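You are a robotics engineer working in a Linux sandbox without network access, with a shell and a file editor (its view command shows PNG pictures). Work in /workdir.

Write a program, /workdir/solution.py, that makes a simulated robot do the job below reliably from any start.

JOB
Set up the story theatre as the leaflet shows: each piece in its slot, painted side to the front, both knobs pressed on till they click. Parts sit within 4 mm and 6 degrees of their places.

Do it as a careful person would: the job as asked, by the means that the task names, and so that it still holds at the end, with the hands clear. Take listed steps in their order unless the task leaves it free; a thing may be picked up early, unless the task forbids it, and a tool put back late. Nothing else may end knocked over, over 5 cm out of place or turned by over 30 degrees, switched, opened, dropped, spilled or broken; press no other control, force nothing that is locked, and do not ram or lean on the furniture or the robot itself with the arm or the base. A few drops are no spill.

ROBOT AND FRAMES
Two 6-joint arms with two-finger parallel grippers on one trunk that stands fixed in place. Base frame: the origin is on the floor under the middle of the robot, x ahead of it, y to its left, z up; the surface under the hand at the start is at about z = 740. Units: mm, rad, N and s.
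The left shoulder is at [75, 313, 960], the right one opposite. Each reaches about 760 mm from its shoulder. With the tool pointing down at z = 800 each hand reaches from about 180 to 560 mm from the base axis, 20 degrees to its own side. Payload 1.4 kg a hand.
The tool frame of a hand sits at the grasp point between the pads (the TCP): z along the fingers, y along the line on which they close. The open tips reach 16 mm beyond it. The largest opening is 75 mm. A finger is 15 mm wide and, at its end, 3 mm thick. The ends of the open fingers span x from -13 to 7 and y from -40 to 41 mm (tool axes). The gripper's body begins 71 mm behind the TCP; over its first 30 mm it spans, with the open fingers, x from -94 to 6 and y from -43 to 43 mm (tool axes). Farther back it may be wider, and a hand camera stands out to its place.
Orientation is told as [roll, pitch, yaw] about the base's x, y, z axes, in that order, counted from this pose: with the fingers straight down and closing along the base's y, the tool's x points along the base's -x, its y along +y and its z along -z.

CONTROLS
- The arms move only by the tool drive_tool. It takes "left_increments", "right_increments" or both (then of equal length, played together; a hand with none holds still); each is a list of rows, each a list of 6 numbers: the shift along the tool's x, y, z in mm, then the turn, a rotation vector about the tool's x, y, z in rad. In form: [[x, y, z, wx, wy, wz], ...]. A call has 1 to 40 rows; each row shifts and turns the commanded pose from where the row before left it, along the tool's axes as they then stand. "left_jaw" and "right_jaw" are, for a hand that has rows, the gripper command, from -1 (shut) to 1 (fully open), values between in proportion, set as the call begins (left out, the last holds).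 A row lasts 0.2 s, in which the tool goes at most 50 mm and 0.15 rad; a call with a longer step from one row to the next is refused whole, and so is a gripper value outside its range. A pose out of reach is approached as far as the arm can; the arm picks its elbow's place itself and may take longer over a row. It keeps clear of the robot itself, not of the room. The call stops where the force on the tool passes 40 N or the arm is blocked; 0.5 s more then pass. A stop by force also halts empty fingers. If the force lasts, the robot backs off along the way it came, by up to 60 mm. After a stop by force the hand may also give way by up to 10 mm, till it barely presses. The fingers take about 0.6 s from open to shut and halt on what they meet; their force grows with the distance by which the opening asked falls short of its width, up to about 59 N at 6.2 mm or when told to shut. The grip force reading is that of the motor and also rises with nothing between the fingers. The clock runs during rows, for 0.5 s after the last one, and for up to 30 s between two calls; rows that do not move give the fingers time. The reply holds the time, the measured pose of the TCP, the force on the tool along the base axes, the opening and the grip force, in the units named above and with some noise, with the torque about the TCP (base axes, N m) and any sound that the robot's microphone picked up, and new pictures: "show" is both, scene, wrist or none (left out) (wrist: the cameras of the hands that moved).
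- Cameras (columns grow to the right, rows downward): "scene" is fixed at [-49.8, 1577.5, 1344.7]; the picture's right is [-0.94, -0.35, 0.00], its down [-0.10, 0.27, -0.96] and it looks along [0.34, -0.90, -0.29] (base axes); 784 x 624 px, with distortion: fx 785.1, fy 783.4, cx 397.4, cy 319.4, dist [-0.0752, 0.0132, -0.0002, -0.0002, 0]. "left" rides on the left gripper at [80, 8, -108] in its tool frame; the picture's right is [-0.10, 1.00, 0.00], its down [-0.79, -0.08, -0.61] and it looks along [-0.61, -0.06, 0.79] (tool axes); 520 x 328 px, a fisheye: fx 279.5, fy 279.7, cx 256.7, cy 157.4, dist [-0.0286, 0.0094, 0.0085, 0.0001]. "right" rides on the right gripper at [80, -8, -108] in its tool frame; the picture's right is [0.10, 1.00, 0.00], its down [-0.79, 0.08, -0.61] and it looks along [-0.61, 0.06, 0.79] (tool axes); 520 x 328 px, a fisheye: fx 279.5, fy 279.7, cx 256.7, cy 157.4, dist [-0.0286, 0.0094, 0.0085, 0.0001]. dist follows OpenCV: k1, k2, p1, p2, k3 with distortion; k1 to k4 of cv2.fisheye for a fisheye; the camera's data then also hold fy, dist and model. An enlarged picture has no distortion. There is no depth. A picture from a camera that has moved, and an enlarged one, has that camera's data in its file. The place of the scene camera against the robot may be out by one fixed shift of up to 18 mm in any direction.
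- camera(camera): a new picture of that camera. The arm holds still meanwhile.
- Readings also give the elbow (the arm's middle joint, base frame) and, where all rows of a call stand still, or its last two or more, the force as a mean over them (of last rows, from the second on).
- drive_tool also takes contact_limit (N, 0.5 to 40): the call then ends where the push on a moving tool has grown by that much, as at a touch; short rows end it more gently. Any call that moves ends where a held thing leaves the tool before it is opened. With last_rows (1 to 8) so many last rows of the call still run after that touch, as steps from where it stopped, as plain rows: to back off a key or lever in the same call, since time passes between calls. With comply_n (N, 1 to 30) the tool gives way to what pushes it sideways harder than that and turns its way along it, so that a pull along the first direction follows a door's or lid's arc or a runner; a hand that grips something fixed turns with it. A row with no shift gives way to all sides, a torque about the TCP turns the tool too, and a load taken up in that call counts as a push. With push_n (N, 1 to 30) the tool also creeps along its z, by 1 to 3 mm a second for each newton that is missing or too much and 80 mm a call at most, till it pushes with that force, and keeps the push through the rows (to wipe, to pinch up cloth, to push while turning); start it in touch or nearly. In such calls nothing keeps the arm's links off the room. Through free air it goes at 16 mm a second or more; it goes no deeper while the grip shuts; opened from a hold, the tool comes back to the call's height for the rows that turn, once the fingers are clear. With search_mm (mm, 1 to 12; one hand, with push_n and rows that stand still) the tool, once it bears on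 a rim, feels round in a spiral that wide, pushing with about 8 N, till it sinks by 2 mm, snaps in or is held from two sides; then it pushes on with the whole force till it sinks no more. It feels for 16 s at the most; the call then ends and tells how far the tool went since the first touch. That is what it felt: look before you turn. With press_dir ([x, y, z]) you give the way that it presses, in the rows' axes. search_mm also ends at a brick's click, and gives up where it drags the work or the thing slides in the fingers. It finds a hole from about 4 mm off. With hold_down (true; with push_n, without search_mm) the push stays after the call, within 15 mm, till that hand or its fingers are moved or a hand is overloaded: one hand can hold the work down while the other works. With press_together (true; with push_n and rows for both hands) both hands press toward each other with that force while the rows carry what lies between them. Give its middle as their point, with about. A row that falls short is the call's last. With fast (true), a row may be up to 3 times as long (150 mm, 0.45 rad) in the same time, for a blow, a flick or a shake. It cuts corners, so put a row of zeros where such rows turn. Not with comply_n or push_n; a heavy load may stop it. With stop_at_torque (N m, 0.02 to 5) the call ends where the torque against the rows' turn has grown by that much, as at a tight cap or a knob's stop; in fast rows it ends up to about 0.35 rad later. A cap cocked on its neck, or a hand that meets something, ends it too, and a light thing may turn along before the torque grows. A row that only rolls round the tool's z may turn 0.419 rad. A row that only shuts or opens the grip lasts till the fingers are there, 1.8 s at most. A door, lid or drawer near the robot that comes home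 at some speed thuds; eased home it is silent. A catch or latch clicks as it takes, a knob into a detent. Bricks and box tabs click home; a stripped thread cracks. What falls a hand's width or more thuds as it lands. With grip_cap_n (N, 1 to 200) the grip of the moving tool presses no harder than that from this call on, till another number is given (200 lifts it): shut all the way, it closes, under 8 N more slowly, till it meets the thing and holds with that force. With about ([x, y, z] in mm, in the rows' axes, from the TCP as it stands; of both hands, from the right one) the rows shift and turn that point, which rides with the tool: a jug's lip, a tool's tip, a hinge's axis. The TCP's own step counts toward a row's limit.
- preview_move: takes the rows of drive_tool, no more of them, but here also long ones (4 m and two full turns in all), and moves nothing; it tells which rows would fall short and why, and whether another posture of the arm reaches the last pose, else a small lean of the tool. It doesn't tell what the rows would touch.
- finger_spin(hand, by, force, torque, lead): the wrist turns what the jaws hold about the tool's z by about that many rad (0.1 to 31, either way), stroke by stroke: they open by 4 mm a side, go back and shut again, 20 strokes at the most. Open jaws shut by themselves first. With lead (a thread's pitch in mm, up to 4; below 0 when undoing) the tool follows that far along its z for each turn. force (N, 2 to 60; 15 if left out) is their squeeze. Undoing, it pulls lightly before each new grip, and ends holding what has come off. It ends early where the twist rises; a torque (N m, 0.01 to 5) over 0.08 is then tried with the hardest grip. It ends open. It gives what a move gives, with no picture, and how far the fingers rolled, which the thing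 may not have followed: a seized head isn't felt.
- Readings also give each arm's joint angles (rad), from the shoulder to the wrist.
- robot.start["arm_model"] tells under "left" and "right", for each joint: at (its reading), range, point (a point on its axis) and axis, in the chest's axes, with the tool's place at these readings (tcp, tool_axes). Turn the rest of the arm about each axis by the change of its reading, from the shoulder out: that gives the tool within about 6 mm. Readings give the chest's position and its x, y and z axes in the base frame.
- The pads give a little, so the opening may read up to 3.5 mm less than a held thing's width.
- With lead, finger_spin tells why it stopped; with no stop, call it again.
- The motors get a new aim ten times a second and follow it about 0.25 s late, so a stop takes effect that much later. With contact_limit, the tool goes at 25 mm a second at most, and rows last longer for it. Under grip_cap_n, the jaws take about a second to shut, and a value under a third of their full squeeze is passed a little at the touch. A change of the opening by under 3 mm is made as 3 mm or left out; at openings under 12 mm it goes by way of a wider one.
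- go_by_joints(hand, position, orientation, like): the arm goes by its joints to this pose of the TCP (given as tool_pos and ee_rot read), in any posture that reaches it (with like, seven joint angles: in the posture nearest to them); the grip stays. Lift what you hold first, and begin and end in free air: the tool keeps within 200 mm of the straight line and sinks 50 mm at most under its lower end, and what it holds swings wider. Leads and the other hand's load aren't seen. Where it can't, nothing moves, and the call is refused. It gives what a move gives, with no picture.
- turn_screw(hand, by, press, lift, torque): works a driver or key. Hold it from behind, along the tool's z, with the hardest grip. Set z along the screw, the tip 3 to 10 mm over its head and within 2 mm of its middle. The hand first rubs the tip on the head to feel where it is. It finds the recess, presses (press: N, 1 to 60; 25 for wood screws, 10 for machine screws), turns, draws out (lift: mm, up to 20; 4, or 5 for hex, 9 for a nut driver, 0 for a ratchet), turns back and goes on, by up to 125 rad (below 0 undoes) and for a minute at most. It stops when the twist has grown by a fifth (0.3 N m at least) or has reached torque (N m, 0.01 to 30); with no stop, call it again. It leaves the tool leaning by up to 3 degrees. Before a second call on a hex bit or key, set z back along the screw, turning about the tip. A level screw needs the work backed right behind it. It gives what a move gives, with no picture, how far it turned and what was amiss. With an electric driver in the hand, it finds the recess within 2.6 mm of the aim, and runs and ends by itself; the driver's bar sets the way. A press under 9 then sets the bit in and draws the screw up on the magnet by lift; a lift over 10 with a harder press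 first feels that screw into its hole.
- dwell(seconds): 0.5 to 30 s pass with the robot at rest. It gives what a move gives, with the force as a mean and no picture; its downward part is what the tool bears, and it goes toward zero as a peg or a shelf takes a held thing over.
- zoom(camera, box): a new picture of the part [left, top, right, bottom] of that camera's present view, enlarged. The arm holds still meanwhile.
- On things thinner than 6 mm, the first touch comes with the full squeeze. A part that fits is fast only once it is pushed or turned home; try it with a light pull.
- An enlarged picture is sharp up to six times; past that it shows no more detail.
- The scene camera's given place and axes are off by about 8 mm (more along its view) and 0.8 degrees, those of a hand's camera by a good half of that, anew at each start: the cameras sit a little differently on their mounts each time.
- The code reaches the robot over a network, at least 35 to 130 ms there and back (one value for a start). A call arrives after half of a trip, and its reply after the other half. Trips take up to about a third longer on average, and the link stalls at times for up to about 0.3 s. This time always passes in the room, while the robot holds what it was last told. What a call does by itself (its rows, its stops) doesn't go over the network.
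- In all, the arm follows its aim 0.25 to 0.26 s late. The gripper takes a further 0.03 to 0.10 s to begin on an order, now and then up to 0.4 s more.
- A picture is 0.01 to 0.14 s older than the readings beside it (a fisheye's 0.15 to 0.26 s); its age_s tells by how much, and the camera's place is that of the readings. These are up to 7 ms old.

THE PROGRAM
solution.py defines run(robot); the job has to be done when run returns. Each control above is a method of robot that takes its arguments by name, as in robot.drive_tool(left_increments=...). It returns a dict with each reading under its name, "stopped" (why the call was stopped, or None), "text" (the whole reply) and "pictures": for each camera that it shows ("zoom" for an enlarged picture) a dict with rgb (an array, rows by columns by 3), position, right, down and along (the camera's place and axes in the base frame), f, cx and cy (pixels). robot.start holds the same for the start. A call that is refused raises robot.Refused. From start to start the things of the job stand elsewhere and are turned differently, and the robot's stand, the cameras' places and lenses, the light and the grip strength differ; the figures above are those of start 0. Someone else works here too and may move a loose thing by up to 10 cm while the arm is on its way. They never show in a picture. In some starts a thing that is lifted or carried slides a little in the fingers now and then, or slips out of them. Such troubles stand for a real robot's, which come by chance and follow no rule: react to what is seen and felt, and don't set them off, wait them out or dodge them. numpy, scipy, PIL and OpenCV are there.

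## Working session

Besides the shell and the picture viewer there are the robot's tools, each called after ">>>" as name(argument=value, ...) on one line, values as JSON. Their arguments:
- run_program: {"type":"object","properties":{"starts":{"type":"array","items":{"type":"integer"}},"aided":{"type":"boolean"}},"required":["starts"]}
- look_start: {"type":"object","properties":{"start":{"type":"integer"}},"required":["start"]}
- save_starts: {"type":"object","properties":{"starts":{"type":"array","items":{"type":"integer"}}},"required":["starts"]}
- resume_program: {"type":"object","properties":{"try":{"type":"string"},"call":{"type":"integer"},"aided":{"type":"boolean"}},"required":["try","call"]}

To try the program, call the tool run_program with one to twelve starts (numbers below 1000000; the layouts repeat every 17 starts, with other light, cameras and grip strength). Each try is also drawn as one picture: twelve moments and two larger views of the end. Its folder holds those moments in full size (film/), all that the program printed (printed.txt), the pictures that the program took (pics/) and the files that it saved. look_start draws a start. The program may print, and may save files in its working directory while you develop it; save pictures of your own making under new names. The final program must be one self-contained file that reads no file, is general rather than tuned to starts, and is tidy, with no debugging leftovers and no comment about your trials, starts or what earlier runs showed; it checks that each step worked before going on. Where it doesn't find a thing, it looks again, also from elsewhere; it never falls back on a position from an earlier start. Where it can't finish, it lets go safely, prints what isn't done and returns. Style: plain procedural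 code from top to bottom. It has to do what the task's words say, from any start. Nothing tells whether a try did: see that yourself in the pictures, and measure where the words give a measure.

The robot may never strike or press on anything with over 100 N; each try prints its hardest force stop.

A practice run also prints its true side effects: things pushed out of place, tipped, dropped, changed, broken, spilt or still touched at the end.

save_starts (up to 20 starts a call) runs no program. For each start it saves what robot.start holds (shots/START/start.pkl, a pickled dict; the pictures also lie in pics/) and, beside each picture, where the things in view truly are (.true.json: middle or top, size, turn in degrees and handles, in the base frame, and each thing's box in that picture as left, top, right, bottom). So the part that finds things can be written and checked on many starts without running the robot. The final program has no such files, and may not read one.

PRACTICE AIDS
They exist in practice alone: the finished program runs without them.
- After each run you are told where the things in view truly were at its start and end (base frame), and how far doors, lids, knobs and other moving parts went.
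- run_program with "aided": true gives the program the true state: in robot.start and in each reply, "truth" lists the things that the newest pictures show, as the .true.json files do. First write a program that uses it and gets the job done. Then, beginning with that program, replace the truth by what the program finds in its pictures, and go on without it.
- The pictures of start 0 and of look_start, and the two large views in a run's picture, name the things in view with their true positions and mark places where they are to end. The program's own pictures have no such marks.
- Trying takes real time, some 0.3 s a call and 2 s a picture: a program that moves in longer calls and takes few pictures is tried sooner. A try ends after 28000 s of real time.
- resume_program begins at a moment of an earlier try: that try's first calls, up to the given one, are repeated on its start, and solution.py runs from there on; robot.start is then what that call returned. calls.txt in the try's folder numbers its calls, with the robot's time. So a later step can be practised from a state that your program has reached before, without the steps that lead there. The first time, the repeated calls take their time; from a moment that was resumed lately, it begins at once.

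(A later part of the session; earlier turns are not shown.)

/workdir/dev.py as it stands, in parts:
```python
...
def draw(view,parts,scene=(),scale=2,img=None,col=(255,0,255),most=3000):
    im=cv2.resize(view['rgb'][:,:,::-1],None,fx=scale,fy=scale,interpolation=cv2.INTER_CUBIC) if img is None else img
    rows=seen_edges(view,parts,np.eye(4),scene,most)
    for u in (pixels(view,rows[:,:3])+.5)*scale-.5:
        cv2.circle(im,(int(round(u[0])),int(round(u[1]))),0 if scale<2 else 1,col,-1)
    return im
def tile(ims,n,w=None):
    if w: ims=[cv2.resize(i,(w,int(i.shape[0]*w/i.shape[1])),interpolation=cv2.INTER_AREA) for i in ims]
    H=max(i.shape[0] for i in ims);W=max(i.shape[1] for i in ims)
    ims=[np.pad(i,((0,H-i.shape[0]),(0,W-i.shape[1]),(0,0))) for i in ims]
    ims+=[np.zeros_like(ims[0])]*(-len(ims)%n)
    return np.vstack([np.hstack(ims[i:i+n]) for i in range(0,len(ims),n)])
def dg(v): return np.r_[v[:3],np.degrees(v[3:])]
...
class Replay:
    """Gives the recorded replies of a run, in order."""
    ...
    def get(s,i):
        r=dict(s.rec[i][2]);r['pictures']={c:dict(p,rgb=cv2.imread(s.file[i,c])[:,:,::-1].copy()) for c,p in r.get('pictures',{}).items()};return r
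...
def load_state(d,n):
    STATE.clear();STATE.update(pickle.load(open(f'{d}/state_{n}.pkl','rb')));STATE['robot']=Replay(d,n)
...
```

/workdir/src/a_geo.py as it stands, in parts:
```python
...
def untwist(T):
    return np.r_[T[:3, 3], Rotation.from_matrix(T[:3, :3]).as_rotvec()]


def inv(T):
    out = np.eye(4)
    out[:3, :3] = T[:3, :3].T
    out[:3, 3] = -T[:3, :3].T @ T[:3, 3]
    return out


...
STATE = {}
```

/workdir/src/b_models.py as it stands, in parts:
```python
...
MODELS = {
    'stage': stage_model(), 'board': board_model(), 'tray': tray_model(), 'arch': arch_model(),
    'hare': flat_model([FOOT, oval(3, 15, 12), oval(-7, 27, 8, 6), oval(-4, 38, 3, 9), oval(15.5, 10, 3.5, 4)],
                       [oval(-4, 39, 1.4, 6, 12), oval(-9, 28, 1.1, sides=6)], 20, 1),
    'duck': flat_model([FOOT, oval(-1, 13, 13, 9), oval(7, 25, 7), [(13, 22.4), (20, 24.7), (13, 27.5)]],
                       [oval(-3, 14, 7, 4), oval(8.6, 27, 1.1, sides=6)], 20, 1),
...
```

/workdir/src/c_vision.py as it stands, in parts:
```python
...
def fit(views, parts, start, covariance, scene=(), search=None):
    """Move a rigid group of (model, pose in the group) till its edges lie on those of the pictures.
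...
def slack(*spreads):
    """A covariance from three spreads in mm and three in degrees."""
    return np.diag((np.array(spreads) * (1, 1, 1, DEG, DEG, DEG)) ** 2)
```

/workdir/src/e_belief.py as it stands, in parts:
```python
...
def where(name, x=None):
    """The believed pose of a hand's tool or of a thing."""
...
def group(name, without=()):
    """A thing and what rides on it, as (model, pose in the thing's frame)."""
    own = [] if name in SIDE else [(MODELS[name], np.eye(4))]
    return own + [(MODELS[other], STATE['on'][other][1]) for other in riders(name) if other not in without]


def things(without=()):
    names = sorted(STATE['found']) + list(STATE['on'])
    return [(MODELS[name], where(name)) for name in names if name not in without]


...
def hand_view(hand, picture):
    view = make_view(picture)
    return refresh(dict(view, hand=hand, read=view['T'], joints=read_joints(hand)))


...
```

>>> run_program(starts=[12,1,8,20])

```text
start 12: the program ran to its end; ended at 600 s after 386 calls; force stops 0; side effects: theatre knob1 is still touched; picture: runs/019_start12/film.png
truly, at the start (base frame, mm): theatre stage middle [480.0, -55.0, 751.0], turned 98.0 degrees; toy sheep middle [393.0, 330.0, 767.0], turned -84.0 degrees; toy duck middle [401.0, 252.0, 766.0], turned -84.0 degrees; toy hare middle [410.0, 178.0, 773.0], turned -84.0 degrees; apple tree middle [461.0, 346.0, 797.0], turned -84.0 degrees; meadow gate middle [471.0, 261.0, 774.0], turned -84.0 degrees; toy barn middle [480.0, 177.0, 788.0], turned -84.0 degrees; meadow backdrop middle [630.0, 279.0, 812.0], turned -84.0 degrees; left stage curtain middle [545.0, 320.0, 810.0], turned -84.0 degrees; right stage curtain middle [556.0, 221.0, 810.0],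 turned -84.0 degrees; stage arch middle [532.0, -301.0, 766.0], turned 5.0 degrees; stage pillar middle [608.0, -370.0, 829.0], turned -85.0 degrees; stage pillar middle [614.0, -449.0, 829.0], turned -85.0 degrees; round knob middle [468.0, -381.0, 757.0], turned -85.0 degrees; round knob middle [472.0, -437.0, 757.0], turned -108.0 degrees; theatre tray middle [538.0, -380.0, 750.0], turned -85.0 degrees
truly, at the end (base frame, mm): theatre stage middle [376.0, -49.0, 751.0], turned -96.0 degrees; toy sheep middle [393.0, 330.0, 767.0], turned -84.0 degrees; toy duck middle [401.0, 252.0, 766.0], turned -84.0 degrees; toy hare middle [410.0, 178.0, 773.0], turned -84.0 degrees; apple tree middle [461.0, 346.0, 797.0], turned -84.0 degrees; meadow gate middle [471.0, 261.0, 774.0], turned -84.0 degrees; toy barn middle [480.0, 177.0, 788.0], turned -84.0 degrees; meadow backdrop middle [630.0, 279.0, 812.0], turned -84.0 degrees; left stage curtain middle [545.0, 320.0, 810.0], turned -84.0 degrees; right stage curtain middle [556.0, 221.0, 810.0], turned -84.0 degrees; stage arch middle [328.0, -42.0, 908.0], turned 82.0 degrees; stage pillar middle [339.0, 79.0, 832.0], turned -6.0 degrees; stage pillar middle [294.0, -159.0, 832.0], turned -6.0 degrees; round knob middle [289.0, -158.0, 913.0], turned -13.0 degrees; round knob middle [472.0, -437.0, 757.0], turned -108.0 degrees; theatre tray middle [538.0, -380.0, 750.0], turned -85.0 degrees
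in attempt
    return step(*arguments)
  File "solution.py", line 1736, in install
    fit_part(hand, name)
    ~~~~~~~~^^^^^^^^^^^^
  File "solution.py", line 1501, in fit_part
    raise Trouble(f'the {name} does not go into its place')
<run_path>.Trouble: the right knob does not go into its place

calls 386 sim 593.1 real 905 cpu 34

start 1: the program ran to its end; ended at 475 s after 248 calls; force stops 0; side effects: theatre arch is still touched; theatre knob2 is still touched; picture: runs/019_start1/film.png
truly, at the start (base frame, mm): theatre stage middle [358.0, -138.0, 751.0], turned 0.0 degrees; toy sheep middle [230.0, 281.0, 767.0], turned -84.0 degrees; toy duck middle [237.0, 203.0, 766.0], turned -84.0 degrees; toy hare middle [245.0, 129.0, 773.0], turned -84.0 degrees; apple tree middle [298.0, 296.0, 797.0], turned -84.0 degrees; meadow gate middle [307.0, 212.0, 774.0], turned -84.0 degrees; toy barn middle [315.0, 127.0, 788.0], turned -84.0 degrees; meadow backdrop middle [466.0, 228.0, 812.0], turned -84.0 degrees; left stage curtain middle [381.0, 270.0, 810.0], turned -84.0 degrees; right stage curtain middle [392.0, 170.0, 810.0], turned -84.0 degrees; stage arch middle [361.0, -342.0, 766.0], turned -10.0 degrees; stage pillar middle [418.0, -427.0, 829.0], turned -100.0 degrees; stage pillar middle [404.0, -506.0, 829.0], turned -100.0 degrees; round knob middle [280.0, -404.0, 757.0], turned -100.0 degrees; round knob middle [256.0, -443.0, 757.0], turned -52.0 degrees; scenery board middle [352.0, 216.0, 748.0], turned -84.0 degrees
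truly, at the end (base frame, mm): theatre stage middle [333.0, -87.0, 751.0], turned -84.0 degrees; toy sheep middle [230.0, 281.0, 767.0], turned -84.0 degrees; toy duck middle [237.0, 203.0, 766.0], turned -84.0 degrees; toy hare middle [245.0, 129.0, 773.0], turned -84.0 degrees; apple tree middle [298.0, 296.0, 797.0], turned -84.0 degrees; meadow gate middle [307.0, 212.0, 774.0], turned -84.0 degrees; toy barn middle [315.0, 127.0, 788.0], turned -84.0 degrees; meadow backdrop middle [466.0, 228.0, 812.0], turned -84.0 degrees; left stage curtain middle [381.0, 270.0, 810.0], turned -84.0 degrees; right stage curtain middle [392.0, 170.0, 810.0], turned -84.0 degrees; stage arch middle [289.0, -92.0, 907.0], turned 96.0 degrees; stage pillar middle [270.0, 29.0, 832.0], turned -84.0 degrees; stage pillar middle [296.0, -213.0, 831.0], turned -84.0 degrees; round knob middle [280.0, -404.0, 757.0], turned -100.0 degrees; round knob middle [303.0, -212.0, 914.0], turned 7.0 degrees; theatre tray middle [348.0, -420.0, 750.0], turned -100.0 degrees
    fit_part(hand, name)
    ~~~~~~~~^^^^^^^^^^^^
  File "solution.py", line 1498, in fit_part
    measure(hand, name)
    ~~~~~~~^^^^^^^^^^^^
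  File "solution.py", line 1352, in measure
    raise Trouble('the stage was not where it had been')
<run_path>.Trouble: the stage was not where it had been

calls 248 sim 474.4 real 567 cpu 23

start 8: the program ran to its end; ended at 633 s after 349 calls; force stops 0; side effects: theatre knob1 is still touched; picture: runs/019_start8/film.png
truly, at the start (base frame, mm): theatre stage middle [570.0, -38.0, 751.0], turned 179.0 degrees; toy sheep middle [385.0, 347.0, 767.0], turned -97.0 degrees; toy duck middle [376.0, 269.0, 766.0], turned -97.0 degrees; toy hare middle [367.0, 195.0, 773.0], turned -97.0 degrees; apple tree middle [456.0, 346.0, 797.0], turned -97.0 degrees; meadow gate middle [446.0, 262.0, 774.0], turned -97.0 degrees; toy barn middle [436.0, 178.0, 788.0], turned -97.0 degrees; meadow backdrop middle [605.0, 243.0, 812.0], turned -97.0 degrees; left stage curtain middle [531.0, 302.0, 810.0], turned -97.0 degrees; right stage curtain middle [519.0, 203.0, 810.0], turned -97.0 degrees; stage arch middle [388.0, -40.0, 760.0], turned 91.0 degrees; stage pillar middle [550.0, -324.0, 829.0], turned -89.0 degrees; stage pillar middle [551.0, -404.0, 829.0], turned -89.0 degrees; round knob middle [410.0, -325.0, 757.0], turned -89.0 degrees; round knob middle [425.0, -410.0, 757.0], turned 40.0 degrees; theatre tray middle [480.0, -330.0, 750.0], turned -89.0 degrees
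truly, at the end (base frame, mm): theatre stage middle [378.0, -23.0, 751.0], turned -96.0 degrees; toy sheep middle [385.0, 347.0, 767.0], turned -97.0 degrees; toy duck middle [376.0, 269.0, 766.0], turned -97.0 degrees; toy hare middle [367.0, 195.0, 773.0], turned -97.0 degrees; apple tree middle [456.0, 346.0, 797.0], turned -97.0 degrees; meadow gate middle [446.0, 262.0, 774.0], turned -97.0 degrees; toy barn middle [436.0, 178.0, 788.0], turned -97.0 degrees; meadow backdrop middle [605.0, 243.0, 812.0], turned -97.0 degrees; left stage curtain middle [531.0, 302.0, 810.0], turned -97.0 degrees; right stage curtain middle [519.0, 203.0, 810.0], turned -97.0 degrees; stage arch middle [322.0, -16.0, 907.0], turned 84.0 degrees; stage pillar middle [335.0, 104.0, 831.0], turned -6.0 degrees; stage pillar middle [310.0, -138.0, 831.0], turned -96.0 degrees; round knob middle [315.0, -140.0, 923.0], turned 41.0 degrees; round knob middle [425.0, -410.0, 757.0], turned 40.0 degrees; theatre tray middle [480.0, -330.0, 750.0], turned -89.0 degrees
in attempt
    return step(*arguments)
  File "solution.py", line 1736, in install
    fit_part(hand, name)
    ~~~~~~~~^^^^^^^^^^^^
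  File "solution.py", line 1501, in fit_part
    raise Trouble(f'the {name} does not go into its place')
<run_path>.Trouble: the right knob does not go into its place

calls 349 sim 632.6 real 820 cpu 29

start 20: the program ran to its end; ended at 516 s after 307 calls; force stops 0; side effects: theatre knob1 is still touched; picture: runs/019_start20/film.png
truly, at the start (base frame, mm): theatre stage middle [318.0, 9.0, 751.0], turned -173.0 degrees; toy sheep middle [262.0, 484.0, 767.0], turned -100.0 degrees; toy duck middle [248.0, 407.0, 766.0], turned -100.0 degrees; toy hare middle [234.0, 333.0, 773.0], turned -100.0 degrees; apple tree middle [332.0, 479.0, 797.0], turned -100.0 degrees; meadow gate middle [317.0, 395.0, 774.0], turned -100.0 degrees; toy barn middle [302.0, 312.0, 788.0], turned -100.0 degrees; meadow backdrop middle [474.0, 366.0, 812.0], turned -100.0 degrees; left stage curtain middle [405.0, 430.0, 810.0], turned -100.0 degrees; right stage curtain middle [387.0, 332.0, 810.0], turned -100.0 degrees; stage arch middle [347.0, -188.0, 766.0], turned 0.0 degrees; stage pillar middle [417.0, -264.0, 829.0], turned -90.0 degrees; stage pillar middle [416.0, -344.0, 829.0], turned -90.0 degrees; round knob middle [277.0, -262.0, 757.0], turned -90.0 degrees; round knob middle [276.0, -342.0, 757.0], turned -90.0 degrees; theatre tray middle [347.0, -268.0, 750.0], turned -90.0 degrees
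truly, at the end (base frame, mm): theatre stage middle [335.0, 36.0, 751.0], turned -92.0 degrees; toy sheep middle [262.0, 484.0, 767.0], turned -100.0 degrees; toy duck middle [248.0, 407.0, 766.0], turned -100.0 degrees; toy hare middle [234.0, 333.0, 773.0], turned -100.0 degrees; apple tree middle [332.0, 479.0, 797.0], turned -100.0 degrees; meadow gate middle [317.0, 395.0, 774.0], turned -100.0 degrees; toy barn middle [302.0, 312.0, 788.0], turned -100.0 degrees; meadow backdrop middle [474.0, 366.0, 812.0], turned -100.0 degrees; left stage curtain middle [405.0, 430.0, 810.0], turned -100.0 degrees; right stage curtain middle [387.0, 332.0, 810.0], turned -100.0 degrees; stage arch middle [278.0, 37.0, 907.0], turned 88.0 degrees; stage pillar middle [282.0, 159.0, 831.0], turned -92.0 degrees; stage pillar middle [275.0, -85.0, 831.0], turned -92.0 degrees; round knob middle [276.0, -81.0, 934.0], turned -122.0 degrees; round knob middle [276.0, -342.0, 757.0], turned -90.0 degrees; theatre tray middle [347.0, -268.0, 750.0], turned -90.0 degrees
0, in attempt
    return step(*arguments)
  File "solution.py", line 1734, in install
    measure(hand, name)
    ~~~~~~~^^^^^^^^^^^^
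  File "solution.py", line 1361, in measure
    raise Trouble(f'the {name} is not seen in the fingers')
<run_path>.Trouble: the right knob is not seen in the fingers

calls 307 sim 515.7 real 733 cpu 25
```

```bash
cd /workdir; for s in 12 1; do echo == $s; grep -v "sight\|find\|fingers\|checkpoint\|opened\|grasp .*\[0, 0\| key\|loose" runs/019_start$s/log.txt | awk '/grasp right right knob/{c++} c>=1' | cut -c1-170 | head -42; done
```

```text
== 12
[145] grasp right right knob [1.59, -12, 0.0, 0.39, 0.39]
[148] wider r tray 0.69 0.69 [ 3.89 -2.52  0.01]
[151] wider r tray 0.68 0.59 [ 1.54 -3.12 -0.  ]
[153] at grasp [ 0.37 -0.32  0.78  0.19  0.18 -0.04]
[154] shut 19.4 [ 0.33 -0.45  0.79  0.37  0.06  0.08]
[155] lifted [ 2.2  -0.69 -3.51] 19.4 None
[161] thing right pillar 0.72 [ 0.04 -0.   -0.02  0.12  0.05  0.06]
[161] thing right knob 0.7 [ 0.68 -0.1   0.77  0.21  0.11  0.01]
[161] measured right knob [-0.26 -0.06 27.48  0.12  0.32 -0.65]
[164] thing right pillar 0.8 [ 0.04 -0.04 -0.02 -0.02 -0.01 -0.12]
[164] thing right knob 0.7 [ 0.72  0.13  0.3  -0.07 -0.5   0.02]
[164] measured right knob [ 1.04  3.79 13.64  0.58 -0.64 -0.19]
[167] over [-0.25 -0.22  9.34 -0.07  0.17  0.31]
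[168]  peck [0.12 0.16 7.83 0.04 0.11 0.29] [2.47 0.5  0.74] None
[169]  peck [ 0.27 -0.19  5.03 -0.19  0.1   0.28] [2.97 0.92 2.29] None
[170]  peck [ 1.13 -0.67  1.73 -0.2   0.15  0.4 ] [ 1.17 -0.18  2.23] None
[172] wider lz stage 0.68 0.74 [-0.6   0.27  0.01]
[172] thing right pillar 0.82 [ 0.07  0.03 -0.    0.06 -0.03 -0.27]
[172] thing right knob 0.68 [-0.01  0.08 -0.01  0.08 -0.2  -0.02]
[172] measured right knob [0.3  0.37 1.88 0.   0.05 0.12]
[173] knob 4 [-0.18 -0.01  1.41 -0.01  0.04  0.1 ] [-0.11 -1.09  7.06] None ['stopped', 'text', 'time', 'pictures']
[174] knob 8 [-0.14 -0.2   0.98 -0.    0.04  0.12] [ 0.18 -1.05 10.11] None ['stopped', 'text', 'time', 'pictures']
[174]    TEXT heard: snap
[175] knob 12 [ 0.3  -0.16 -0.12 -0.01  0.15  0.12] [ 1.52 -0.38 13.57] None ['stopped', 'text', 'time', 'heard', 'pictures']
[176] knob 16 [ 0.18 -0.24 -0.39 -0.16  0.27 -0.15] [ 1.42 -0.51 17.01] None ['stopped', 'text', 'time', 'pictures']
[177] knob 20 [-0.72  0.08 -1.09 -0.15  0.26 -0.26] [-0.86 -1.04 21.98] None ['stopped', 'text', 'time', 'pictures']
[178] knob 24 [-0.17  0.41 -3.57  0.1  -0.08 -0.06] [-0.75 -0.88 23.38] None ['stopped', 'text', 'time', 'pictures']
[179] knob 28 [-3.37 -0.3  -6.27  0.04  0.94 -0.08] [-0.38 -1.43 27.03] None ['stopped', 'text', 'time', 'pictures']
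[180] knob 30 [-3.12 -0.26 -6.63  0.02  1.05 -0.08] [ 1.26 -1.17 31.39] None ['stopped', 'text', 'time', 'pictures']
[182] wider r stage 0.28 0.41 [-9.62 -4.2  -0.03]
[182] wider lz stage 0.39 0.48 [ 2.17  2.37 -0.02]
[184] TROUBLE the stage was not where it had been
[189] wider r stage 0.68 0.68 [ 0.35 -0.21 -0.01]
[189] wider lz stage 0.31 0.36 [-3.03 -5.38  0.01]
[189] thing right pillar 0.42 [-0.01 -0.    0.   -0.27 -0.56  0.17]
[189] thing right knob 0.76 [-0.19  0.03  0.54 -0.07 -0.28 -0.02]
[189] measured right knob [ 0.27 -1.45 28.43 -0.4  -0.97  0.62]
[192] wider r stage 0.71 0.72 [-1.17 -1.51 -0.  ]
[192] wider lz stage 0.36 0.29 [-8.47 -6.37  0.05]
[192] thing right pillar 0.5 [ 0.03 -0.05  0.01  0.04  1.13  0.48]
[192] thing right knob 0.73 [ 0.04  0.    0.23  0.05 -0.35 -0.01]
[192] measured right knob [ 3.64  0.31 13.13  0.3  -1.16  0.36]
== 1
[163] grasp right right knob [1.59, -12, 0.0, 0.39, 0.39]
[173] wider r board 0.0 0.0 [ 0. -0.  0.]
[173] wider r stage 0.0 0.0 [ 0. -0. -0.]
[173] TROUBLE the right knob was not where it had been
[173] grasp right right knob [1.59, -12, 0.0, 0.39, 0.39]
[176]    TEXT right hand out of reach, approached as far as the arm can: row 3 (row 3: the arm would meet the robot's body; short by 7.0 mm and 0.017 rad)
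[180] at grasp [ 0.04 -0.64  0.04  0.01 -0.03 -0.03]
[181] shut 19.8 [-1.12  0.22  0.09  0.05 -0.25  0.07]
[182] lifted [-0.59 -0.55 -3.67] 19.8 None
[187] thing right pillar 0.8 [-0.03  0.07 -0.01  0.05  0.02 -0.21]
[187] thing right knob 0.64 [-0.46 -0.08  0.93  0.06  1.77 -0.  ]
[187] measured right knob [-4.66  0.57 28.44 -0.21  2.66 -0.82]
[190] thing right pillar 0.73 [-0.01  0.04 -0.    0.02 -0.03  0.16]
[190] thing right knob 0.6 [-0.17  0.26  0.18  0.17  1.55  0.02]
[190] thing right knob 0.61 [-0.22  0.25  0.57  0.14  5.4   0.03]
[190] measured right knob [-0.12  0.75 14.74  0.77  5.53 -0.11]
[192] over [-0.33  0.38  9.63  0.03 -0.15 -0.13]
[193]  peck [-0.35 -0.66  7.81 -0.09 -0.04 -0.06] [-1.91  0.27  0.89] None
[194]  peck [-0.79 -0.64  3.59 -0.09 -0.04 -0.06] [-0.27  0.17  2.74] None
[195]  peck [-0.42 -0.73  2.49 -0.09 -0.16 -0.06] [0.59 0.87 4.16] None
[197] wider lz stage 0.61 0.62 [ 0.28 -0.63  0.  ]
[197] thing right pillar 0.68 [-0.02 -0.   -0.    0.01 -0.42  0.39]
[197] thing right knob 0.47 [-1.54 -0.18 -2.53 -0.18 -0.72 -0.  ]
[197] thing right knob 0.54 [-4.28  0.04 -3.34 -0.    3.4  -0.  ]
[201] wider lz stage 0.55 0.76 [-3.12 -5.33  0.04]
[201] thing right pillar 0.53 [-0.   -0.01 -0.   -0.01 -0.    0.15]
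[201] thing right knob 0.55 [ 1.51 -0.23  2.11 -0.06 -3.41 -0.01]
[201] thing right knob 0.63 [ 2.55 -0.05  1.58 -0.03 -9.33  0.03]
[201] measured right knob [ 7.21 -3.61 25.9  -0.41 -9.15 -2.  ]
[204] wider r stage 0.63 0.75 [ 2.81  1.74 -0.05]
[204] wider lz stage 0.52 0.74 [-3.37 -3.16  0.04]
[204] thing right pillar 0.44 [-0.01  0.   -0.    0.01  0.    0.03]
[204] thing right knob 0.64 [-0.02  0.   -0.04 -0.07 -4.29  0.01]
[204] measured right knob [ 2.74  1.4  13.45  0.3  -5.45  0.36]
[210] over [-0.85 -1.71  9.46 -0.02  0.36  0.1 ]
[211]  peck [-0.36 -0.45  9.79  0.14  0.17  0.04] [-0.74 -0.91  5.3 ] None
[212]  peck [-0.38 -0.14  9.71  0.24  0.17  0.01] [-0.15 -0.4   4.23] None
[213]  peck [-0.32 -0.06  9.81  0.24  0.17  0.01] [0.4  0.18 5.32] None
[215] wider r stage 0.7 0.75 [ 6.78  0.72 -0.07]
[215] wider lz stage 0.53 0.57 [ 7.73 -1.38 -0.05]
[215] thing right pillar 0.69 [ 0.05 -0.09  0.01 -0.15 -0.13 -0.65]
[215] thing right knob 0.54 [-2.04 -0.38 -1.55 -0.02  1.98 -0.08]
```

```bash
cd /workdir && python - <<'EOF'
exec(open('dev.py').read())
R=Replay('runs/019_start1')
ims=[]
for i in (189,190,196,197):
    for c,p in R.get(i-1)['pictures'].items():
        im=p['rgb'][:,:,::-1];print(im.shape)
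        if c!='zoom': im=im[40:260,150:370]
        ims.append(cv2.resize(im,(400,400),interpolation=cv2.INTER_AREA if c=='zoom' else cv2.INTER_CUBIC))
cv2.imwrite('v/a.png',tile(ims,4))
EOF
for s in 8 20; do echo == $s; grep -v "sight\|find\|fingers\|checkpoint\|opened\|grasp .*\[0, 0\| key\|loose" runs/019_start$s/log.txt | awk '/grasp right right knob/{c++} c>=1' | cut -c1-130 | head -28; done; grep -h heard runs/019*/log.txt | grep TEXT
```

```text
(328, 520, 3)
(520, 520, 3)
(328, 520, 3)
(520, 520, 3)
== 8
[172] grasp right right knob [1.59, -12, 0.0, 0.39, 0.39]
[179] at grasp [-1.15 -0.36  0.82 -0.05 -0.54 -0.43]
[180] shut 19.8 [-1.22 -0.9   0.95 -0.02 -0.54 -0.32]
[181] lifted [ 2.2  -0.19 -3.49] 19.8 None
[186] wider lz stage 0.53 0.67 [ 3.17 -9.23  0.02]
[186] thing right pillar 0.41 [-0.01  0.    0.    0.01 -0.02 -0.07]
[186] thing right knob 0.56 [ 1.88 -0.32  1.9   0.07 -0.15 -0.04]
[186] thing right knob 0.61 [ 1.3  -0.24  2.43 -0.01  6.6  -0.03]
[186] measured right knob [  3.11 -10.16  29.82  -0.29   6.89  -1.32]
[189] wider r stage 0.53 0.75 [ 1.28  5.26 -0.01]
[189] wider lz stage 0.37 0.64 [ 2.3  -6.92  0.02]
[189] thing right pillar 0.39 [-0.02  0.02  0.01  0.03  0.02  0.11]
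[189] thing right knob 0.6 [ 0.03  0.14  0.01 -0.06 -0.34  0.05]
[189] thing right knob 0.6 [-0.09  0.17 -0.   -0.07  0.59  0.06]
[193] wider r stage 0.42 0.74 [-0.65  6.41 -0.01]
[193] wider lz stage 0.24 0.64 [ 2.43 -6.04  0.02]
[193] thing right pillar 0.43 [-0.01  0.02  0.01  0.04  0.    0.08]
[193] thing right knob 0.65 [ 0.98  0.27  0.56 -0.01 -1.24  0.04]
[193] measured right knob [ 2.    3.08 26.05  0.38 -1.61  0.16]
[196] wider r stage 0.43 0.73 [-2.07  8.44 -0.01]
[196] wider lz stage 0.21 0.63 [ 3.04 -7.02  0.02]
[196] thing right pillar 0.4 [-0.01  0.01 -0.    0.02  0.03  0.42]
[196] thing right knob 0.57 [-1.07 -0.23 -0.39  0.03  0.62 -0.07]
[196] thing right knob 0.58 [-1.33 -0.19 -0.49  0.03  1.81 -0.06]
[200] wider r stage 0.42 0.75 [-1.18  6.89 -0.02]
[200] wider lz stage 0.27 0.66 [ 2.34 -5.89  0.02]
[200] thing right pillar 0.4 [-0.01  0.01  0.02  0.04 -0.01  0.06]
[200] thing right knob 0.52 [2.53 0.48 2.36 0.   0.34 0.11]
== 20
[147] grasp right right knob [1.58, -12, 0.0, 0.39, 0.39]
[152] wider r tray 0.71 0.7 [0.06 0.82 0.  ]
[154] at grasp [-0.26 -0.6   0.85  0.11 -0.17 -0.16]
[155] shut 19.7 [ 0.03 -0.53  0.8   0.08 -0.18 -0.27]
[156] lifted [ 0.23 -0.09 -3.89] 19.7 None
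[161] wider lz stage 0.49 0.76 [  7.44 -11.32  -0.02]
[161] thing right pillar 0.53 [ 0.02 -0.03  0.    0.02 -0.07  0.11]
[161] thing right knob 0.48 [-1.97 -3.43  1.9  -1.05  0.69 -0.02]
[161] thing right knob 0.53 [-1.69 -2.68  2.16  5.52 -3.16  0.01]
[165] wider r stage 0.69 0.89 [-1.1   7.26  0.01]
[165] wider lz stage 0.68 0.82 [ 6.01 -7.42 -0.01]
[165] thing right pillar 0.48 [ 0.01 -0.02  0.   -0.07  0.05 -0.1 ]
[165] thing right knob 0.55 [-1.94 -2.97  1.57  0.52 -0.22 -0.02]
[165] thing right knob 0.6 [-1.65 -2.67  2.08  4.6  -2.62 -0.02]
[165] measured right knob [-0.67 -4.44 27.24  4.43 -2.76 -1.03]
[168] wider r stage 0.67 0.95 [-3.03  8.56  0.01]
[168] wider lz stage 0.45 0.79 [ 8.83 -9.43 -0.02]
[168] thing right pillar 0.5 [ 0.02 -0.02  0.   -0.17  0.13 -0.1 ]
[168] thing right knob 0.6 [-0.47 -1.01  1.8   1.84 -1.02  0.02]
[168] measured right knob [-4.23 -0.3  16.24  2.28 -0.48  0.25]
[174] over [-0.55 -0.44 10.21 -0.14  0.05  0.03]
[175]  peck [ 0.06 -0.18 11.64 -0.18  0.21 -0.07] [-2.18 -2.34  6.26] None
[176]  peck [-0.12 -0.08 11.66 -0.18  0.21 -0.01] [-1.22 -1.27  4.95] None
[177]  peck [ 0.16 -0.27 11.75 -0.18  0.21 -0.07] [-1.13 -1.32  4.35] None
[179] wider r stage 0.71 0.94 [-3.15  8.18  0.01]
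[179] wider lz stage 0.71 0.84 [ 5.42 -5.48 -0.01]
[179] thing right pillar 0.53 [ 0.   -0.01  0.   -0.02  0.01 -0.03]
[179] thing right knob 0.7 [ 0.47  1.06 -1.82 -1.75  0.95 -0.06]
[238]    TEXT heard: snap
[174]    TEXT heard: snap
[314]    TEXT heard: pop
[215]    TEXT heard: snap
[260]    TEXT heard: pop
```

View /workdir/v/a.png

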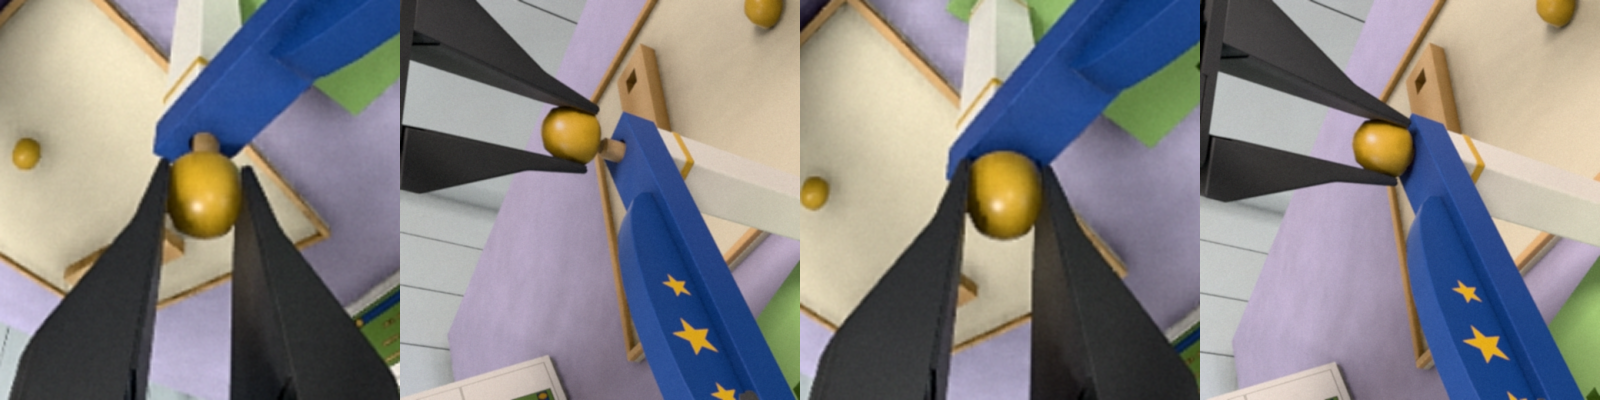

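```bash
cd /workdir && grep checkpoint runs/019_start12/log.txt runs/019_start8/log.txt| head -20 | tr '\n' ' '; cat > t7.py <<'EOF'
exec(open('dev.py').read())
def note(*a): print(*[np.round(x,2) if isinstance(x,float) else x for x in a if not isinstance(x,dict)])
def de(A,B): return dg(untwist(inv(A)@B))
ims=[]
for d,n in (('019_start12',161),('019_start8',186)):
    d='runs/'+d
    if not glob.glob(f'{d}/state_{n}.pkl'): print('no');continue
    load_state(d,n);R=STATE['robot']
    v=hand_view('left',R.get(n-1)['pictures']['zoom'])
    parts=[(MODELS[k],inv(where('arch'))@where(k)) for k in ('arch',)]
    T,sh,_=fit([v],parts,where('arch'),slack(6,6,6,.7,.7,1),things(['arch']));print(sh,de(where('arch'),T))
    D=T@inv(where('arch'))
    sc=[(MODELS[k],D@where(k)) for k in ('arch','right pillar')]
    K,sh,_=fit([v],group('right knob'),where('right knob'),slack(3,3,3,.3,.3,.3),things(['right knob']));print(sh,de(where('right knob'),K))
    im=draw(v,sc+[(MODELS['right knob'],K)],scale=1.5)
    ims.append(im)
cv2.imwrite('v/a.png',tile(ims,2))
EOF
python t7.py
```

```text
runs/019_start12/log.txt:[53] checkpoint above left pillar runs/019_start12/log.txt:[79] checkpoint done left pillar runs/019_start12/log.txt:[91] checkpoint above right pillar runs/019_start12/log.txt:[118] checkpoint done right pillar runs/019_start12/log.txt:[132] checkpoint above arch runs/019_start12/log.txt:[145] checkpoint done arch runs/019_start12/log.txt:[161] checkpoint above right knob runs/019_start12/log.txt:[172] checkpoint on peg runs/019_start12/log.txt:[189] checkpoint above right knob runs/019_start12/log.txt:[203] checkpoint on peg runs/019_start12/log.txt:[219] checkpoint on peg runs/019_start12/log.txt:[235] checkpoint on peg runs/019_start12/log.txt:[251] checkpoint on peg runs/019_start12/log.txt:[268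] checkpoint on peg runs/019_start12/log.txt:[285] checkpoint on peg runs/019_start12/log.txt:[302] checkpoint on peg runs/019_start12/log.txt:[320] checkpoint above right knob runs/019_start12/log.txt:[346] checkpoint above right knob runs/019_start12/log.txt:[356] checkpoint on peg runs/019_start12/log.txt:[360] checkpoint on peg 0.934640522875817 [ 0.47 -2.05 -2.19  0.25  0.13 -0.37]
0.6666666666666666 [-0.49 -0.89 -0.07 -0.01  0.    0.  ]
0.8729281767955801 [ 7.34  2.02  1.51  0.77  0.73 -1.16]
0.7307692307692307 [-1.2   0.93  3.36  0.   -0.   -0.  ]
```

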